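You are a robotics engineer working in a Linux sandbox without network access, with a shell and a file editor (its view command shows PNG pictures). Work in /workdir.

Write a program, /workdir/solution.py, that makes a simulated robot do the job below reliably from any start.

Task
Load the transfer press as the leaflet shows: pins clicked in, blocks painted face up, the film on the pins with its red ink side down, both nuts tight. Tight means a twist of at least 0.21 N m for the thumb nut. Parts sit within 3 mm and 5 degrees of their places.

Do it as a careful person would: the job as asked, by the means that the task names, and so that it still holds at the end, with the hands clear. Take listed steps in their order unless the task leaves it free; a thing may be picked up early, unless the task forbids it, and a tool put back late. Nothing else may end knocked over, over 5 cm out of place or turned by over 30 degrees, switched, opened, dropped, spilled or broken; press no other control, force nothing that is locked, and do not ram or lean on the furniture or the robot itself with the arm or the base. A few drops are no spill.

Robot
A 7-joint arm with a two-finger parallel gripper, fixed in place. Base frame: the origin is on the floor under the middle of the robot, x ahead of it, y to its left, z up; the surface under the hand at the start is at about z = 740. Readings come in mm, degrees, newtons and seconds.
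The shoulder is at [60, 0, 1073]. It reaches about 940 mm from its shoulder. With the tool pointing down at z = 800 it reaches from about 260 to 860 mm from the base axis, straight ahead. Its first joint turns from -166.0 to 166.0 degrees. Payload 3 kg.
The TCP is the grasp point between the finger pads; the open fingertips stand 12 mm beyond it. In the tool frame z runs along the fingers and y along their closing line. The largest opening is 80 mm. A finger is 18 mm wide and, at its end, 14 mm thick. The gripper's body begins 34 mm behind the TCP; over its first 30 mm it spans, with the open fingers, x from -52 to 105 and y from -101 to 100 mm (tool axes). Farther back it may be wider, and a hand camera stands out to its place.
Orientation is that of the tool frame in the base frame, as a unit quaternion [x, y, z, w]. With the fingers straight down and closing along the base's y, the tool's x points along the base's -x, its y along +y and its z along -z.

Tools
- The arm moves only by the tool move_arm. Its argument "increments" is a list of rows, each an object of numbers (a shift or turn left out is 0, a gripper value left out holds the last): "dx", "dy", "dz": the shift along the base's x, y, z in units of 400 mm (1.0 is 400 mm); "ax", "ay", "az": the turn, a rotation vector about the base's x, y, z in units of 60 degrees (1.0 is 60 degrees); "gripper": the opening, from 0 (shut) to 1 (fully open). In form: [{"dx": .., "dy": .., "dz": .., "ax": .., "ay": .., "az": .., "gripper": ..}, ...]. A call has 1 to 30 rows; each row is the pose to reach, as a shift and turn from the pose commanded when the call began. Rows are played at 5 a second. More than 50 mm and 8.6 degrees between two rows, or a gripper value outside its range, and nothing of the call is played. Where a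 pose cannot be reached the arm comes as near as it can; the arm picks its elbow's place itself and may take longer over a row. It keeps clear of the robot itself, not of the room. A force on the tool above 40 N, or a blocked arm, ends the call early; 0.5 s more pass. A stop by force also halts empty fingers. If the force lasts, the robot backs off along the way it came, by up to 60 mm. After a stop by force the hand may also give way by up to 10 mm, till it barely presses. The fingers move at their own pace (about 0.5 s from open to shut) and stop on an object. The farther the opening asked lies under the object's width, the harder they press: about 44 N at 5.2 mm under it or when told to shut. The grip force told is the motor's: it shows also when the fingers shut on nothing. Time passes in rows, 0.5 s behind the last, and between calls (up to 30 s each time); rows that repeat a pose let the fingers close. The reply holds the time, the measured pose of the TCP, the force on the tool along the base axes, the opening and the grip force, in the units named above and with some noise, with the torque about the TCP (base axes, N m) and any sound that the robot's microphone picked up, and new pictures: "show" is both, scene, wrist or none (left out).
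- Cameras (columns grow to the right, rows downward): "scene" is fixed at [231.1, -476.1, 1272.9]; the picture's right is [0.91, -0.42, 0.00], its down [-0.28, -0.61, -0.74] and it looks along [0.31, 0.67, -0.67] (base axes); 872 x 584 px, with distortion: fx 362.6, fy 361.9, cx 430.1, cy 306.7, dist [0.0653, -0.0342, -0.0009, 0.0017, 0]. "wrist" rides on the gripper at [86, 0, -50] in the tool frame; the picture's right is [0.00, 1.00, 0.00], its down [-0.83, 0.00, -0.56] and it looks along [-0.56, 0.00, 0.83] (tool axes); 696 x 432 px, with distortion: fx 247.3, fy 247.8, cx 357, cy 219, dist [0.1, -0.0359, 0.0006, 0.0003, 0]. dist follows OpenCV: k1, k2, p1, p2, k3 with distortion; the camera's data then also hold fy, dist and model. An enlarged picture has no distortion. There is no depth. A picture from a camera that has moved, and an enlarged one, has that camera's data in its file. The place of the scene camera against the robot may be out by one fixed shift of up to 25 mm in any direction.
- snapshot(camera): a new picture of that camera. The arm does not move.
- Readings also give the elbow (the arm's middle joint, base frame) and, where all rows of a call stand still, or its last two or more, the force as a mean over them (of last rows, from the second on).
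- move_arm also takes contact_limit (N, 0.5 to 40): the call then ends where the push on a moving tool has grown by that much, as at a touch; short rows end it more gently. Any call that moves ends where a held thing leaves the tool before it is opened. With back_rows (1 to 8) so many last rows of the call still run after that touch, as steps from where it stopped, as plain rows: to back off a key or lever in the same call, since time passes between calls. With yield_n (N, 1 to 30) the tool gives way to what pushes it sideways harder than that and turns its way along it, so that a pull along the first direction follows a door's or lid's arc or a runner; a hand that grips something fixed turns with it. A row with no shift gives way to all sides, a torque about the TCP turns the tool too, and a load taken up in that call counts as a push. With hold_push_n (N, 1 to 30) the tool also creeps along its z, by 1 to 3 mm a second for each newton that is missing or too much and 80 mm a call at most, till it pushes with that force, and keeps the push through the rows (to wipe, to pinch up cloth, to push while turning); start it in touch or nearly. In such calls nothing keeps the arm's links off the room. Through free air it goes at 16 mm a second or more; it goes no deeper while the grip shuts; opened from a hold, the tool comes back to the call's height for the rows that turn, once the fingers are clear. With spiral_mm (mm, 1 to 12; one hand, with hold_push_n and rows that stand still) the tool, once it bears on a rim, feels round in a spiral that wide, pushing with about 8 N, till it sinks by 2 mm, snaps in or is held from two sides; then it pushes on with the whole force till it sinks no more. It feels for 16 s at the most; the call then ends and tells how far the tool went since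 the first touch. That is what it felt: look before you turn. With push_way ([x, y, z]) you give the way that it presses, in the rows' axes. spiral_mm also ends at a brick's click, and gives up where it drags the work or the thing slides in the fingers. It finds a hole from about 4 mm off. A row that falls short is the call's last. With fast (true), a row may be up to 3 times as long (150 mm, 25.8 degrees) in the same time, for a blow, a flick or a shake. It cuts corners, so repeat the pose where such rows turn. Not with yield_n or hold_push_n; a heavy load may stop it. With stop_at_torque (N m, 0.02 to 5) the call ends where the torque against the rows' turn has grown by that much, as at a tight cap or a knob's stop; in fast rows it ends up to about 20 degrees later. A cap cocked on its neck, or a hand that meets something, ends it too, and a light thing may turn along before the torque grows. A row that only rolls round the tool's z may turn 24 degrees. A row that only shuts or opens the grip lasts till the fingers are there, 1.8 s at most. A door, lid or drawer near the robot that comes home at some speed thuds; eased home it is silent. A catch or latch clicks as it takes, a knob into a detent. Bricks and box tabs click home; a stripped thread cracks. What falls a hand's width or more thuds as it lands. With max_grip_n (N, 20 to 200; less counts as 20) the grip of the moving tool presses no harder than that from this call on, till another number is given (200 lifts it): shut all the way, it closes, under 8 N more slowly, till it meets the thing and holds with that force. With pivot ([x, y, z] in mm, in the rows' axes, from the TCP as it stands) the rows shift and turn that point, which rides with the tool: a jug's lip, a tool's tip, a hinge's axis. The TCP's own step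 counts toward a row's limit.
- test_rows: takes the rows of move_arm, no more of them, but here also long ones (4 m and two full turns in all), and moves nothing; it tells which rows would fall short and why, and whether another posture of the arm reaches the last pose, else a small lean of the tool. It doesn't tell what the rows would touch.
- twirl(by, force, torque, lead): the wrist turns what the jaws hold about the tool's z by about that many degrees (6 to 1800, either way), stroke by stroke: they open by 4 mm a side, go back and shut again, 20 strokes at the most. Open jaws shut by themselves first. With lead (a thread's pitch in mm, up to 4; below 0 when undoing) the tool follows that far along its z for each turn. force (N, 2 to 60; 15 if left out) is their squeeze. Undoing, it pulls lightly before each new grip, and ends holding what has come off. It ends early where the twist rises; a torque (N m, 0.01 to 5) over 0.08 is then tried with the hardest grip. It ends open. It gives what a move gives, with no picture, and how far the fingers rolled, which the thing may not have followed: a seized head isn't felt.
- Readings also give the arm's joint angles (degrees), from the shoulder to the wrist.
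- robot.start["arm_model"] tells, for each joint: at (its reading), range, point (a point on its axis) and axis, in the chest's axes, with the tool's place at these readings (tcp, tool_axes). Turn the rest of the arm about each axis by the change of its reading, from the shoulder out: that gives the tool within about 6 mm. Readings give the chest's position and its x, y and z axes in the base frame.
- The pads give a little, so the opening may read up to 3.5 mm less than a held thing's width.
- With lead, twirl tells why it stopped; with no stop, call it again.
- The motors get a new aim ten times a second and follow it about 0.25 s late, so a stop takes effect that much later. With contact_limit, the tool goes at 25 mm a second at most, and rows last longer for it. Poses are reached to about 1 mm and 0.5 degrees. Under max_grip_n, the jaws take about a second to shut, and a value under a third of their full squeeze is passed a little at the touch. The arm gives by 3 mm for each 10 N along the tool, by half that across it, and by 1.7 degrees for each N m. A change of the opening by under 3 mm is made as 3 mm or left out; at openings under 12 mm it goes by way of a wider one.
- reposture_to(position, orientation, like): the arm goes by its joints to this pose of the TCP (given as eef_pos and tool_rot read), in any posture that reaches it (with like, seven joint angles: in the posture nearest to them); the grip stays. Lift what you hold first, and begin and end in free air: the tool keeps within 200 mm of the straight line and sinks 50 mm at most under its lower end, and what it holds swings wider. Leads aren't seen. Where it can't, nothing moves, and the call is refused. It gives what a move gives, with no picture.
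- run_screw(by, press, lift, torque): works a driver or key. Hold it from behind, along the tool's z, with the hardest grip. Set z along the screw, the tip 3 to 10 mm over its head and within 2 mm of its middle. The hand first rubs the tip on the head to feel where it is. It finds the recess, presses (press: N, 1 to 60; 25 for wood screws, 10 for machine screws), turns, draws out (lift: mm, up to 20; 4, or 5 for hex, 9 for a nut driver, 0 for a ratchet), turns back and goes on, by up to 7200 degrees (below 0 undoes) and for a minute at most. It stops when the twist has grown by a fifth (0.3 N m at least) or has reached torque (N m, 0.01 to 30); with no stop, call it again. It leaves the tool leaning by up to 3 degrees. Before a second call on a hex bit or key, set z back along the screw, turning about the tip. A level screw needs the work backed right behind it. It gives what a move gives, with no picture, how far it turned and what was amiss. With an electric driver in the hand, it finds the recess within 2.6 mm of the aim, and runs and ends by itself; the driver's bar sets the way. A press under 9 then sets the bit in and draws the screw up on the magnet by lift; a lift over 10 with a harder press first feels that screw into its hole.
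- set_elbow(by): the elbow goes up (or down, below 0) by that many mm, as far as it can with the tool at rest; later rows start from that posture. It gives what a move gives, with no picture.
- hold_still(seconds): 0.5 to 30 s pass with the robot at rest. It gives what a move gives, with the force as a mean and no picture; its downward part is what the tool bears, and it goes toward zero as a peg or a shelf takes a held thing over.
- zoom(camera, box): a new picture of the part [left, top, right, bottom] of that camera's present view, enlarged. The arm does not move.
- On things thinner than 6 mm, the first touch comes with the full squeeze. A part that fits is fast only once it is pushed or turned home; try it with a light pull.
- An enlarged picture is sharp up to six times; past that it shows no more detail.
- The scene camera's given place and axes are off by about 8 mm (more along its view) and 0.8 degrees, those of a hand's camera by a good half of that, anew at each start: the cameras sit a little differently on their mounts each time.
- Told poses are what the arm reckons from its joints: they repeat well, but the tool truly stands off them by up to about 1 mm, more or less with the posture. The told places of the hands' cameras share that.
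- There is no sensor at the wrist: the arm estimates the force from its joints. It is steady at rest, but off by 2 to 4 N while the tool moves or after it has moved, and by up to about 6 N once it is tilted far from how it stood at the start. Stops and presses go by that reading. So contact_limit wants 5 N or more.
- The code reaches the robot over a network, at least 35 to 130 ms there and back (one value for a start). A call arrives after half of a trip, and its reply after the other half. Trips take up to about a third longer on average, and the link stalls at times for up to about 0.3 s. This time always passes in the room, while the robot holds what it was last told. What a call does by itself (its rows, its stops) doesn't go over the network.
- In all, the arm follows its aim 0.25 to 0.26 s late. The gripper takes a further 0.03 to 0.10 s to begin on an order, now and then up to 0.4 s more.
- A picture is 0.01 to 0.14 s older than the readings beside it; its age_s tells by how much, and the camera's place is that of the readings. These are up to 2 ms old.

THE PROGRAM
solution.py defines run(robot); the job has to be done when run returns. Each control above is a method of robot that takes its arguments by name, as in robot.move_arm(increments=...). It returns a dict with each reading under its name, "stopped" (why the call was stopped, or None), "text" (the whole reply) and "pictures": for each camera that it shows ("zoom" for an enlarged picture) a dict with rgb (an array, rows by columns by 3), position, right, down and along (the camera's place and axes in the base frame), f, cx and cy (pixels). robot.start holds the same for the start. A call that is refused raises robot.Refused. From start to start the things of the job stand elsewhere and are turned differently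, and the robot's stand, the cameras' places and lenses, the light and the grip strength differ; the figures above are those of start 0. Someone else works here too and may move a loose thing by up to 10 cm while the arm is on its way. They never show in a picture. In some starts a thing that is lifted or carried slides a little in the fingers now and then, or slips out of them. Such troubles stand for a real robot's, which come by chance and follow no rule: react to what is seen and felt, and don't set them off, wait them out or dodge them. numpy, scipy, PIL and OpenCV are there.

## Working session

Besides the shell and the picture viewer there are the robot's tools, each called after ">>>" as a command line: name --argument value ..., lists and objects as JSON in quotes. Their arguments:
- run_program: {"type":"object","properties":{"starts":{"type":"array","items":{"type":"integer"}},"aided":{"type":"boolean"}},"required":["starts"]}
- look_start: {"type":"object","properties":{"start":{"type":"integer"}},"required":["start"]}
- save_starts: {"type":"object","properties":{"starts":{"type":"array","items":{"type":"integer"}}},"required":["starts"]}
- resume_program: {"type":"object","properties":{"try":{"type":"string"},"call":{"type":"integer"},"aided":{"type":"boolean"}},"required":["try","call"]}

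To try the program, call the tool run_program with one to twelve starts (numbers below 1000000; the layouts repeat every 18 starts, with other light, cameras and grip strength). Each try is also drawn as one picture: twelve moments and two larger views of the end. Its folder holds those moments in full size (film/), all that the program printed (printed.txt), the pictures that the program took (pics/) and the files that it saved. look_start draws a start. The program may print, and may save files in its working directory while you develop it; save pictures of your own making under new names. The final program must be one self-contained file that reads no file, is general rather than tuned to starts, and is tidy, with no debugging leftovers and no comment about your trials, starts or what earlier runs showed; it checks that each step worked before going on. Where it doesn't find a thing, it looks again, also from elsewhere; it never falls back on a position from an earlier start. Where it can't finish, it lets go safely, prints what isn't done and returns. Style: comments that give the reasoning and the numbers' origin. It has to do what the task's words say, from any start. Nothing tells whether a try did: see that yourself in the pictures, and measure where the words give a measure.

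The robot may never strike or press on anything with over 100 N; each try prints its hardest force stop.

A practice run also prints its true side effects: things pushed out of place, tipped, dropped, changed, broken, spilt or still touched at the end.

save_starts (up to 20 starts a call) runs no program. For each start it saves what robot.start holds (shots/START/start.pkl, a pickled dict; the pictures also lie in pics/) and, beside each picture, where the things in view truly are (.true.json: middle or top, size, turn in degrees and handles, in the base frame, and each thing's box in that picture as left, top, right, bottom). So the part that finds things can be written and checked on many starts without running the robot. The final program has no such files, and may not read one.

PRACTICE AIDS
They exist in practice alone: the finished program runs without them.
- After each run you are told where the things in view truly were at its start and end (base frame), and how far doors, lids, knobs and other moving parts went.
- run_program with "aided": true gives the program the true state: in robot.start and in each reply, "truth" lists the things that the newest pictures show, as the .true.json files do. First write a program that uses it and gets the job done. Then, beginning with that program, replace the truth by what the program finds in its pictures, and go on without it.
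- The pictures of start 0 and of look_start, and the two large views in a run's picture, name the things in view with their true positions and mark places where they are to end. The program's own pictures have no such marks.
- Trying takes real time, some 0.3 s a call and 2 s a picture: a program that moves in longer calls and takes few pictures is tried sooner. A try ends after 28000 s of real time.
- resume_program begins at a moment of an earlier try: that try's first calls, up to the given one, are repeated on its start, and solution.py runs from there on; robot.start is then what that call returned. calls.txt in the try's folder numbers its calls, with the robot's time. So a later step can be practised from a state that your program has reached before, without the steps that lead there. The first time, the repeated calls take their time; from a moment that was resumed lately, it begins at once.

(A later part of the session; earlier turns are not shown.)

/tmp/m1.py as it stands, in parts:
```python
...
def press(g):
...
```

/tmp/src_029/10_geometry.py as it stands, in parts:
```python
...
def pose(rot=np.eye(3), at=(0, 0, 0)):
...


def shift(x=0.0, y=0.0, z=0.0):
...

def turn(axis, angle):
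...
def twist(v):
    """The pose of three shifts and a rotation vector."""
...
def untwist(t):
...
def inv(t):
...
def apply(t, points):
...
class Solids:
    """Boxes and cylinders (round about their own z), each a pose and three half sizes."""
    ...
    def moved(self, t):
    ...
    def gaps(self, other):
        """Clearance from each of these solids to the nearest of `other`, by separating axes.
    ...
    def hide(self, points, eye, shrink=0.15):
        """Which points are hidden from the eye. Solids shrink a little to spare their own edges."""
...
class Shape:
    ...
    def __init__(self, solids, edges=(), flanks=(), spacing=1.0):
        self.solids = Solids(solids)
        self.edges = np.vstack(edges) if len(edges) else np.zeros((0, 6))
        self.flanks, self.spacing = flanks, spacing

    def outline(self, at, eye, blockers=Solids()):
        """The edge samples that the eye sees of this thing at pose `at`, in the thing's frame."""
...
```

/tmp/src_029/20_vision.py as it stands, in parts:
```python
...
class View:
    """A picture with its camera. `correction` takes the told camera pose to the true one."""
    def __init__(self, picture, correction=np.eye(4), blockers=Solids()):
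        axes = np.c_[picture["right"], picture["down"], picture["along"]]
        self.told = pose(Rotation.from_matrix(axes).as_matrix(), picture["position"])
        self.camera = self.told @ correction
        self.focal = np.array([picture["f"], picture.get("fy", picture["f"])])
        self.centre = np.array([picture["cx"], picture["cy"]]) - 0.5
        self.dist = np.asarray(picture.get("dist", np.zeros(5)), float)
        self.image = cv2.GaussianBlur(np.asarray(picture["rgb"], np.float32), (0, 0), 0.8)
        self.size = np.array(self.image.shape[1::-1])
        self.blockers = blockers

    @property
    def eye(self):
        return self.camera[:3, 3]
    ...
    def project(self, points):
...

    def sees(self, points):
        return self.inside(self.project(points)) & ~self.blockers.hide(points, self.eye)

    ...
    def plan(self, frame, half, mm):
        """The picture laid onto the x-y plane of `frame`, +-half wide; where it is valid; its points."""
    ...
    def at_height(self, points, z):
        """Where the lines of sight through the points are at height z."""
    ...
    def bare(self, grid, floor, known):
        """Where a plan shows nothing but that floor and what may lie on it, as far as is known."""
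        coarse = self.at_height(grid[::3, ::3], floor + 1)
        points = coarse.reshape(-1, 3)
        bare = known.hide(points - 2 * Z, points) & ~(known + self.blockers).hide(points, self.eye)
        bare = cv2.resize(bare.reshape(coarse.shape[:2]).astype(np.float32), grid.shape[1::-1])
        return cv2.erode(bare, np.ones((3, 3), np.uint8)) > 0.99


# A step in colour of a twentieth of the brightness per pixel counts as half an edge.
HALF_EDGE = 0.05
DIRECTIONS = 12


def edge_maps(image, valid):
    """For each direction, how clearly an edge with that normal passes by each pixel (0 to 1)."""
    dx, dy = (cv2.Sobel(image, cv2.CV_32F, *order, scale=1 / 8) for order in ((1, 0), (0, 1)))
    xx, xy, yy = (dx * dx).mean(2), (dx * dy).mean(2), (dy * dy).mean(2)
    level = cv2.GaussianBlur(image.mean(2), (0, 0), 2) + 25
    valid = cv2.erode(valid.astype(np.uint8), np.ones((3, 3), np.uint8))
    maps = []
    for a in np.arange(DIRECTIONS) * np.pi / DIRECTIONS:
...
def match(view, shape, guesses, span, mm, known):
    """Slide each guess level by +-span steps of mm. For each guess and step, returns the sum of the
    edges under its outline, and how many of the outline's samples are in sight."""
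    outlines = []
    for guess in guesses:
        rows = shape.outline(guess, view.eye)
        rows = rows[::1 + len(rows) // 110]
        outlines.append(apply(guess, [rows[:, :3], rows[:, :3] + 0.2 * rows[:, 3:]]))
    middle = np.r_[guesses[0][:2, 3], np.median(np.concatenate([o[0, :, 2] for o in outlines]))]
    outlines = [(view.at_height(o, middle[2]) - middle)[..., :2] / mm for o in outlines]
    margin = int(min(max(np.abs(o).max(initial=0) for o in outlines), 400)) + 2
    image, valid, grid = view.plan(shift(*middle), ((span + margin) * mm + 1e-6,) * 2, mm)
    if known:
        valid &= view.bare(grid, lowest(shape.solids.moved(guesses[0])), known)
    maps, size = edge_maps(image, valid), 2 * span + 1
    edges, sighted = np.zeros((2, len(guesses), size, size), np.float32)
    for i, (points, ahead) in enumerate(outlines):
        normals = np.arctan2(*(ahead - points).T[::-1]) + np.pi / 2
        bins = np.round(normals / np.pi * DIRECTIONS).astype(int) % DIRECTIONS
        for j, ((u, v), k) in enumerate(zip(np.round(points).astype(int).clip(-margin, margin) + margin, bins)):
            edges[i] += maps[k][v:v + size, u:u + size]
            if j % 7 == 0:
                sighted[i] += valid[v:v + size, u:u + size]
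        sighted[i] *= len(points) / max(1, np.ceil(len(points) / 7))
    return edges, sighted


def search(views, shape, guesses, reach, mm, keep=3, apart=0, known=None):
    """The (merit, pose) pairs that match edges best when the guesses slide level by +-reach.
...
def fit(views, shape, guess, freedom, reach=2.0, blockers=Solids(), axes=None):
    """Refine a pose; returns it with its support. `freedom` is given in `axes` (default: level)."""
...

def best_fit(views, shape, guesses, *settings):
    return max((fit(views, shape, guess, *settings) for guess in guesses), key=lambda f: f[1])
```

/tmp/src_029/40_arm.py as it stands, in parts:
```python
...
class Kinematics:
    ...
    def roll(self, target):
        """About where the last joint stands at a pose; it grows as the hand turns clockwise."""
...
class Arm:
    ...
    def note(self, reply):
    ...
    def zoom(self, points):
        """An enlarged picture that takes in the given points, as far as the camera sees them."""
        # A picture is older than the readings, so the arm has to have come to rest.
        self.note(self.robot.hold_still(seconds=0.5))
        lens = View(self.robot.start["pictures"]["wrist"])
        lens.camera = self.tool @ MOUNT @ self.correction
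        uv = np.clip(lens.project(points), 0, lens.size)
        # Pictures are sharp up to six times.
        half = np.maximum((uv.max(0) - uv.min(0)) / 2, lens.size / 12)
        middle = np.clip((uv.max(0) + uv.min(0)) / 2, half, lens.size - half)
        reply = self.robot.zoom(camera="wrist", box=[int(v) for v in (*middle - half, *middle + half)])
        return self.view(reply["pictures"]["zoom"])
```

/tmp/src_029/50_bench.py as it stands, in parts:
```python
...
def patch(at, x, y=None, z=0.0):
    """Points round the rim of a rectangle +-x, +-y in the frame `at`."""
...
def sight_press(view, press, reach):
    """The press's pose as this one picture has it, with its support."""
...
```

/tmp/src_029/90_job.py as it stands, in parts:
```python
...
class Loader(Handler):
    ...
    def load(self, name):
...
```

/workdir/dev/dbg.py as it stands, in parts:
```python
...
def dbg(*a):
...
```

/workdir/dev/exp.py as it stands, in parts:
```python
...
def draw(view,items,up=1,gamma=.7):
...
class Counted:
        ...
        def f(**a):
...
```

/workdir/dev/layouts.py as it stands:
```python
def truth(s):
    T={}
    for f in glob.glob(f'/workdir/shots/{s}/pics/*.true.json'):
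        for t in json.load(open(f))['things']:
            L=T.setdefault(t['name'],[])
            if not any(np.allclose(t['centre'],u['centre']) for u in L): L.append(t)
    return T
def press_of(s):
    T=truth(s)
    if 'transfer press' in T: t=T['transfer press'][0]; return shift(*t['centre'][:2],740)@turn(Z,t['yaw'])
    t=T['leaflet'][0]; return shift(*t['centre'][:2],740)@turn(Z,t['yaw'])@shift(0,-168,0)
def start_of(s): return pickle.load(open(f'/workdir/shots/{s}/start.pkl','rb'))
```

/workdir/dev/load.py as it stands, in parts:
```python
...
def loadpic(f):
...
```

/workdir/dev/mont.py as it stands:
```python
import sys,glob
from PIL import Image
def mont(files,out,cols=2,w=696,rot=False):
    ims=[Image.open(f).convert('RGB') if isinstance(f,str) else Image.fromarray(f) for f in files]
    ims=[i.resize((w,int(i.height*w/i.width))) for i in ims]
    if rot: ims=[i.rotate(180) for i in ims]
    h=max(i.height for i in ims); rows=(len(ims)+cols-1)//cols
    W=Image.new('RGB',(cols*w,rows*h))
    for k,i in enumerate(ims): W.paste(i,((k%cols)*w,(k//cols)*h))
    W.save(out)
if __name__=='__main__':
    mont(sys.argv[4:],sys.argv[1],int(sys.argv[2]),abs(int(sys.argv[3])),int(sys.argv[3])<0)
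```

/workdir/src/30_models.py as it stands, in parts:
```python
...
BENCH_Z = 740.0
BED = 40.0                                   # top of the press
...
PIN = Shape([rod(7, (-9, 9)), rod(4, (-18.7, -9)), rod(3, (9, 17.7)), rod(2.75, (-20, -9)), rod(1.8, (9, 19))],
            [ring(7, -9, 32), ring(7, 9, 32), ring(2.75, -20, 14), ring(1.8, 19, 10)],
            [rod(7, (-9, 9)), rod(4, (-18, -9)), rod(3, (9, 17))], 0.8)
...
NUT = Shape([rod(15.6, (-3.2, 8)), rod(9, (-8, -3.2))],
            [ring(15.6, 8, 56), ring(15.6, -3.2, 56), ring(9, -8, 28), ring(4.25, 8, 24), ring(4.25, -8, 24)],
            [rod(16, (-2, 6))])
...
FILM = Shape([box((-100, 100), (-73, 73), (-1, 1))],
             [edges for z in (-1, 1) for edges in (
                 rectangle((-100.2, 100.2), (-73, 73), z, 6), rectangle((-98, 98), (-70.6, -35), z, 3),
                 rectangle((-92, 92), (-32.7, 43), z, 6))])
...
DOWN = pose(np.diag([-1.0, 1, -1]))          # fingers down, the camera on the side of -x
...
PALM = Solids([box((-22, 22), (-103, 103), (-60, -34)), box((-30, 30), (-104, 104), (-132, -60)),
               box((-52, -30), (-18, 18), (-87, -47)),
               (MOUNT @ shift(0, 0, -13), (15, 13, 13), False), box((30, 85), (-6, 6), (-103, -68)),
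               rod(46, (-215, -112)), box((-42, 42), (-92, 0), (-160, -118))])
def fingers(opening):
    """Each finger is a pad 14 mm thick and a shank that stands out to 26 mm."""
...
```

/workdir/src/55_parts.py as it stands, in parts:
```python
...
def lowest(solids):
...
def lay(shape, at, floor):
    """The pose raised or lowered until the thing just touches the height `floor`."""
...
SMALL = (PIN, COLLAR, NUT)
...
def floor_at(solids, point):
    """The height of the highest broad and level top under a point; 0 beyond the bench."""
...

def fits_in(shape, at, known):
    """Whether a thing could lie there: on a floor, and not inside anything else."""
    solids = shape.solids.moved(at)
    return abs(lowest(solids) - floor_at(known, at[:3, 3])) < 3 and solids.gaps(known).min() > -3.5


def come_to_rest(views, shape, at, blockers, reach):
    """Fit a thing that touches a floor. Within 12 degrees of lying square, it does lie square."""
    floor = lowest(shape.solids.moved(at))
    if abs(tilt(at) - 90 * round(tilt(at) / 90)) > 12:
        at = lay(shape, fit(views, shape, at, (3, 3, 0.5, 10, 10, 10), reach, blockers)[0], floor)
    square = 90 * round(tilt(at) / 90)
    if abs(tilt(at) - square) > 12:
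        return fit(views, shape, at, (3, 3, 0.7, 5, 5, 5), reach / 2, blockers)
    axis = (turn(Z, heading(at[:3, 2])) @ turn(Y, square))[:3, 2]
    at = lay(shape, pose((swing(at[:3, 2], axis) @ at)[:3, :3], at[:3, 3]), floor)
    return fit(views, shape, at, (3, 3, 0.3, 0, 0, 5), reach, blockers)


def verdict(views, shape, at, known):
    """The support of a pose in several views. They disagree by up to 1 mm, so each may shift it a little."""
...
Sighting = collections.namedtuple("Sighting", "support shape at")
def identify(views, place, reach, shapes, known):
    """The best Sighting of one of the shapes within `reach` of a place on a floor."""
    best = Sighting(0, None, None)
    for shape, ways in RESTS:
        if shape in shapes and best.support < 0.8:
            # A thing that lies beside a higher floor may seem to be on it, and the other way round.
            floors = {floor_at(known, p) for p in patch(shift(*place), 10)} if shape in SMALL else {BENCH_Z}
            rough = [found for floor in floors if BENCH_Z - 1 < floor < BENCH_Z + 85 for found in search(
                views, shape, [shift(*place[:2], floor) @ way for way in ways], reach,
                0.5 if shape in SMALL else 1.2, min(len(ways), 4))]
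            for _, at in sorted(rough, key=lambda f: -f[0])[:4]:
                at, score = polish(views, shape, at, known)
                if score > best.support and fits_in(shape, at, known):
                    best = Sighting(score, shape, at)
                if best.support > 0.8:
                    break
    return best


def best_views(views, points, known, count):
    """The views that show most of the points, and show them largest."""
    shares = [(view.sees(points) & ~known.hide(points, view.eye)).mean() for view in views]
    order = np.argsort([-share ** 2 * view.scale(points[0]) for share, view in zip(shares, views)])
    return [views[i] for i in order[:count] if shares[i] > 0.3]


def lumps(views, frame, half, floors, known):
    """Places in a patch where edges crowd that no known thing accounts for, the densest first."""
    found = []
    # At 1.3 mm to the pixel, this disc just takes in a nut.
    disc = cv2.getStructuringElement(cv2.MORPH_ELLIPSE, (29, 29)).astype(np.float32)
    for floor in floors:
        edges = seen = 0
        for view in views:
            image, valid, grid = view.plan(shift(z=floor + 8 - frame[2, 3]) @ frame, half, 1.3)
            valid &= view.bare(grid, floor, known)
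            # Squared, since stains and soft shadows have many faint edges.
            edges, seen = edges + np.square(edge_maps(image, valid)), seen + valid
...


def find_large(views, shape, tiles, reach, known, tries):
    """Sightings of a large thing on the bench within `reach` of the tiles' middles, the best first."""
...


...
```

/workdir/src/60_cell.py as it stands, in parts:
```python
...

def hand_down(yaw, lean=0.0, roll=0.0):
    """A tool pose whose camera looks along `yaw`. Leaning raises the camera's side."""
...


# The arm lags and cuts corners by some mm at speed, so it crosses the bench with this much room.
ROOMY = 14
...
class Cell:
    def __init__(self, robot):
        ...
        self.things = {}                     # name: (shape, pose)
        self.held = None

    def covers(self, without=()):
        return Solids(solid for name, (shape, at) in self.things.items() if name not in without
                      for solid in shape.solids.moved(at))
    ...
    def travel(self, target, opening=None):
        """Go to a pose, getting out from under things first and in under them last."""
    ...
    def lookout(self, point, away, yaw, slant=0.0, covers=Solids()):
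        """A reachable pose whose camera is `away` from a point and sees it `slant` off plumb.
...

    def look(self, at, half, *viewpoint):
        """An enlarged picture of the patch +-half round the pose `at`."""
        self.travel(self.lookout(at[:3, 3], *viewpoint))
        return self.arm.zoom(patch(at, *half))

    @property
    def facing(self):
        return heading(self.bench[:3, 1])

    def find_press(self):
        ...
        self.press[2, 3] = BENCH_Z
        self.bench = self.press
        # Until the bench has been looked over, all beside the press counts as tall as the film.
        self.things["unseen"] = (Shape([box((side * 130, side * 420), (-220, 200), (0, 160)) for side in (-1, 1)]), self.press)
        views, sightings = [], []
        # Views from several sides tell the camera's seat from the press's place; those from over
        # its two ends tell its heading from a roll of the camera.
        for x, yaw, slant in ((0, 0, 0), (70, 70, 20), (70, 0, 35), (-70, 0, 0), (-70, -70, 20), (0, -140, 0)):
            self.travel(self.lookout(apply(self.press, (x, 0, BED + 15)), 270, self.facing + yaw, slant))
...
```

```bash
cd /workdir; cat > /tmp/t.py <<'E'
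exec(open('dev/load.py').read()); exec(open('dev/exp.py').read()); exec(open('dev/data.py').read())
import time
d=pickle.load(open('runs/029_start70/state_load_blueblock.pkl','rb')); P=d['press']
v=View(loadpic('runs/032_start70/pics/397_zoom.png'))
t=time.time(); seen,score=sight_press(v,P,45); print(score,untwist(inv(P)@seen),time.time()-t)
corr=inv(v.told)@P@inv(seen)@v.told
P2=P@shift(7,9,0)@turn(Z,3); film=P2@shift(0,44,66+8)@turn(X,-18)@shift(y=-60)
slant=30; side=-1
for side in (1,-1):
  hand=shift(80*np.sin(np.radians(-30)),-63)@turn(Z,-30)@pose(np.c_[side*X,-side*Z,Y])
tool=film@hand
ims=[]
v=View(loadpic('runs/032_start70/pics/424_zoom.png'),corr,(PALM+fingers(2)).moved(tool))
for sl in ((0,0,0),(6,-4,9),(-5,5,-11)):
    wrong=tool@twist((sl[0],0,sl[1],0,sl[2],0))@inv(hand)
    t=time.time()
    G=[tool@turn(Y,a)@inv(tool)@wrong for a in range(-16,17,2)]
    fits=[fit([v],FILM,g,(3,0.7,3,0.7,3,0.7),3,Solids(),tool) for _,g in search([v],FILM,G,14,1.0,3)]
    at,s=max(fits,key=lambda f:f[1]); print(s,untwist(inv(film)@at),time.time()-t)
Image.fromarray(draw(v,[(FILM,at)])).save('/tmp/m.png')
for s in range(18):
    st=start_of(s); P,_=pickle.load(open(f'dev/things{s}.pkl','rb')); v=View(st['pictures']['scene']); print(s,apply(inv(P),v.eye).round(),'%.2f'%sight_press(v,P,45)[1],end=' | ' if s%3<2 else '\n')
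E
python3 /tmp/t.py
```

```text
0.6519310874390578 [ 6.95 -8.62  1.86  0.16 -0.04 -0.25] 0.4137604236602783
0.9221951957925874 [-1.89  1.41  0.17 -0.19 -0.66  0.1 ] 0.13709187507629395
0.9256143929345105 [-1.62  1.59 -0.19 -0.14 -0.69  0.09] 0.12578392028808594
0.9271635955206616 [-1.47  1.68 -0.38 -0.11 -0.72  0.07] 0.13693523406982422
0 [ 273. -759.  533.] 0.78 | 1 [ 76.  45. 689.] 0.91 | 2 [-383.  -12.  532.] 0.92
3 [ 229. -756.  697.] 0.79 | 4 [-715. -207.  542.] 0.78 | 5 [ 231. -972.  553.] 0.74
6 [-331.  -58.  531.] 0.94 | 7 [-364. -133.  693.] 0.86 | 8 [-269.  102.  524.] 0.91
9 [-139.   96.  530.] 0.96 | 10 [-621. -140.  541.] 0.81 | 11 [ 347. -598.  688.] 0.86
12 [-550.   77.  538.] 0.91 | 13 [-100.   18.  688.] 0.91 | 14 [-268.  -98.  530.] 0.89
15 [-453.  -18.  696.] 0.89 | 16 [ 647. -679.  711.] 0.76 | 17 [-617.  -38.  542.] 0.88
```

```bash
cd /workdir; python3 - <<'E'
def sub(p,a,b,n=1):
    s=open(p).read(); assert s.count(a)>=1,(p,a); assert n!=1 or s.count(a)==1,(p,a,s.count(a)); open(p,'w').write(s.replace(a,b))
def span(p,a,b,new):
    s=open(p).read(); i=s.index(a); j=s.index(b,i) if b else len(s); open(p,'w').write(s[:i]+new+s[j:])
# ---- geometry
p='src/10_geometry.py'
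sub(p,'''        self.flanks, self.spacing = flanks, spacing
''','''        self.flanks, self.spacing = flanks, spacing
        self.radius = np.linalg.norm(self.edges[:, :3], axis=1).max(initial=0)
''')
# ---- vision
p='src/20_vision.py'
sub(p,'''        self.blockers = blockers

''','''        self.blockers = blockers
        self.before = None                   # an earlier view from the same place

''')
sub(p,'''        return cv2.erode(bare, np.ones((3, 3), np.uint8)) > 0.99
''','''        return cv2.erode(bare, np.ones((3, 3), np.uint8)) > 0.99

    def edges(self, frame, half, mm, floor, known):
        """A plan's edge maps, where they are valid, and its points. With `known`, only the bare
        floor is valid; with an earlier view, only the edges that are new count."""
        image, valid, grid = self.plan(frame, half, mm)
        if known:
            valid &= self.bare(grid, floor, known)
        if not self.before:
            return edge_maps(image, valid), valid, grid
        earlier, covered, _ = self.before.plan(frame, half, mm)
        valid &= covered
        return [np.maximum(new - cv2.dilate(old, np.ones((3, 3), np.uint8)), 0)
                for new, old in zip(edge_maps(image, valid), edge_maps(earlier, valid))], valid, grid
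''')
sub(p,'''    image, valid, grid = view.plan(shift(*middle), ((span + margin) * mm + 1e-6,) * 2, mm)
    if known:
        valid &= view.bare(grid, lowest(shape.solids.moved(guesses[0])), known)
    maps, size = edge_maps(image, valid), 2 * span + 1
''','''    maps, valid, _ = view.edges(shift(*middle), ((span + margin) * mm + 1e-6,) * 2, mm,
                                lowest(shape.solids.moved(guesses[0])), known)
    size = 2 * span + 1
''')
span(p,'def best_fit(',None,'''def best_fit(views, shape, guesses, *settings, enough=0.85):
    """The best fit from several guesses; the likeliest come first, and a good fit ends the search."""
    best = (guesses[0], 0.0)
    for guess in guesses:
        if best[1] < enough:
            best = max(best, fit(views, shape, guess, *settings), key=lambda f: f[1])
    return best
''')
# ---- parts
p='src/55_parts.py'
span(p,'def fits_in(','def come_to_rest','''def clashes(shape, at, known):
    """Whether a thing would be inside another. The solids have no holes, so pegs and studs are left out."""
    mine, others = (Solids(solid for solid in solids if not solid[2] or solid[1][0] > 5)
                    for solids in (shape.solids.moved(at), known))
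    return mine.gaps(others).min() < -3.5


def fits_in(shape, at, known):
    """Whether a thing could lie there: on a floor, and not inside anything else."""
    return abs(lowest(shape.solids.moved(at)) - floor_at(known, at[:3, 3])) < 3 and not clashes(shape, at, known)


def floors_near(known, place, reach):
    """The floors at the bench's height or above it; none is higher than the loaded press."""
    floors = {floor_at(known, point) for point in patch(shift(*place), reach)}
    return {floor for floor in floors if BENCH_Z - 1 < floor < BENCH_Z + 85}


''')
sub(p,'''            floors = {floor_at(known, p) for p in patch(shift(*place), 10)} if shape in SMALL else {BENCH_Z}
            rough = [found for floor in floors if BENCH_Z - 1 < floor < BENCH_Z + 85 for found in search(
''','''            floors = floors_near(known, place, 10) if shape in SMALL else {BENCH_Z}
            rough = [found for floor in floors for found in search(
''')
sub(p,'''def best_views(''','''def identify_fallen(views, place, reach, shape, known):
    """The best Sighting of a thing that may have come to lie anyhow. It takes two views at least."""
    # With 30 pixels to the thing's radius, these steps leave its outline two pixels off at most.
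    mm = max(0.7, shape.radius / 30)
    tips = [turn(Y, tip) for tip in range(0, 181, 15)] if shape in SMALL else [
        turn(axis, tip) for axis in (X, Y) for tip in range(-90, 91, 15)]
    ways = [turn(Z, yaw) @ way for way in (lay(shape, tip, 0) for tip in tips) for yaw in range(0, 360, 6)]
    best = Sighting(0, None, None)
    for floor in floors_near(known, place, shape.radius):
        for _, at in search(views, shape, [shift(*place[:2], floor) @ way for way in ways], reach, mm, 8):
            # A pin's pegs are nearly alike, so it is tried both ways round.
            for at in (at, at @ turn(Y, 180)) if shape is PIN else (at,):
                for width in (4 * mm, 2 * mm):
                    at = fit(views, shape, at, (width, width, 2 * width, 8, 8, 5), width, known)[0]
                if shape.solids.moved(at).gaps(known).min() < 4 and not clashes(shape, at, known):
                    best = max(best, Sighting(verdict(views, shape, at, known), shape, at), key=lambda s: s.support)
    return best


def best_views(''')
span(p,'def lumps(','def find_large','''def lumps(views, frame, half, floors, known, radius=NUT.radius):
    """Places in a patch where edges crowd that nothing known accounts for, as (density, place),
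    the densest first. `radius` is that of the thing sought."""
    found, mm = [], max(1.3, radius / 30)
    size = int(radius / mm) + 1
    disc = cv2.getStructuringElement(cv2.MORPH_ELLIPSE, (2 * size + 1,) * 2).astype(np.float32)
    for floor in floors:
        edges = seen = 0
        for view in views:
            maps, valid, grid = view.edges(shift(z=floor + 8 - frame[2, 3]) @ frame, half, mm, floor, known)
            # Squared, since stains and soft shadows have many faint edges.
            edges, seen = edges + np.square(maps), seen + valid
        seen = cv2.filter2D(seen.astype(np.float32), -1, disc) + 0.3 * disc.sum()
        edges = np.array([np.maximum(cv2.filter2D(e, -1, disc), 0) / seen for e in edges])
        # Edges that run at right angles to one another count most: a mere line has none.
        density = (np.sqrt(edges * np.roll(edges, DIRECTIONS // 2, 0)) + edges / 2).mean(0) * size / 14
        for v, u in np.argwhere((density == cv2.dilate(density, disc.astype(np.uint8))) & (density > 0.004)):
            r = size * 2 // 3
            around = np.s_[max(0, v - r):v + r + 1, max(0, u - r):u + r + 1]
            weight = np.maximum(density[around] - density[v, u] / 2, 0)
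            found.append((density[v, u], np.average(grid[around].reshape(-1, 3), 0, weight.ravel())))
    return sorted(found, key=lambda f: -f[0])


def landing(view, point, known):
    """Where the line of sight through a point comes within 8 mm of something under it."""
    points = np.array([view.at_height(point, z) for z in BENCH_Z + np.arange(100, 7, -2)])
    return points[np.r_[known.hide(points - 8 * Z, points)[:-1], True].argmax()]


''')
# ---- cell
p='src/60_cell.py'
span(p,'def hand_down(','# The arm lags','''def hand_down(yaw, lean=0.0, slope=0.0):
    """A tool pose whose camera looks along `yaw`. Leaning raises the camera's side; `slope` is the closing line's."""
    return turn(Z, yaw) @ turn(X, slope) @ turn(Y, lean) @ DOWN


''')
sub(p,'''        self.bench = self.press
        # Until the bench''','''        self.bench = self.press
        overall = self.scene_view(patch(self.press, 190, 110, BED))
        # Until the bench''')
sub(p,'''        self.bench = self.press
        dbg("calibrated"''','''        self.bench = self.press
        # The fixed camera's told place may be out by 33 mm; the press shows by how much.
        seen, score = sight_press(overall, self.press, 45)
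        if score > 0.6:
            self.scene_correction = inv(overall.told) @ self.press @ inv(seen) @ overall.told
        dbg("scene", score, untwist(inv(self.press) @ seen))
        dbg("calibrated"''')
sub(p,'''        self.held = None

''','''        self.held = None
        self.scene_correction = np.eye(4)

''')
sub(p,'''    @property
    def facing''','''    def scene_view(self, points):
        """An enlarged picture from the fixed camera that takes in the points."""
        lens = View(self.robot.start["pictures"]["scene"], self.scene_correction)
        self.arm.note(self.robot.hold_still(seconds=0.5))
        reply = self.robot.zoom(camera="scene", box=lens.frame_round(points))
        return View(reply["pictures"]["zoom"], self.scene_correction, (PALM + fingers(self.arm.width)).moved(self.arm.tool))

    @property
    def facing''')
sub(p,'''        self.travel(self.lookout(at[:3, 3], *viewpoint))
        return self.arm.zoom(patch(at, *half))
''','''        self.travel(self.lookout(at[:3, 3], *viewpoint))
        view = self.arm.zoom(patch(at, *half))
        view.subject = at, half
        return view
''')
p='src/40_arm.py'
span(p,'        uv = np.clip(lens.project(points)',None,'''        return self.view(self.robot.zoom(camera="wrist", box=lens.frame_round(points))["pictures"]["zoom"])
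''')
sub('src/20_vision.py','''    def sees(self, points):''','''    def frame_round(self, points):
        """The box of pixels that takes in the points; enlarged pictures are sharp up to six times."""
        uv = np.clip(self.project(points), 0, self.size)
        half = np.maximum((uv.max(0) - uv.min(0)) / 2, self.size / 12)
        middle = np.clip((uv.max(0) + uv.min(0)) / 2, half, self.size - half)
        return [int(v) for v in (*middle - half, *middle + half)]

    def sees(self, points):''')
sub('src/20_vision.py','''        self.before = None                   # an earlier view from the same place
''','''        self.tool = self.subject = None      # the hand's pose, and the patch that it was looking at
        self.before = None                   # an earlier view from the same place
''')
E
grep -n "lumps(" src/*.py dev/*.py
```

```text
src/55_parts.py:143:def lumps(views, frame, half, floors, known, radius=NUT.radius):
src/65_finder.py:124:            for place in filter(fresh, lumps(views, frame, half, floors, known)[:8] if shapes else ()):
dev/d.py:23:    C=lumps(V,P@shift(0,25,0),(400,240),[740,756],known); t2=time.time()
```

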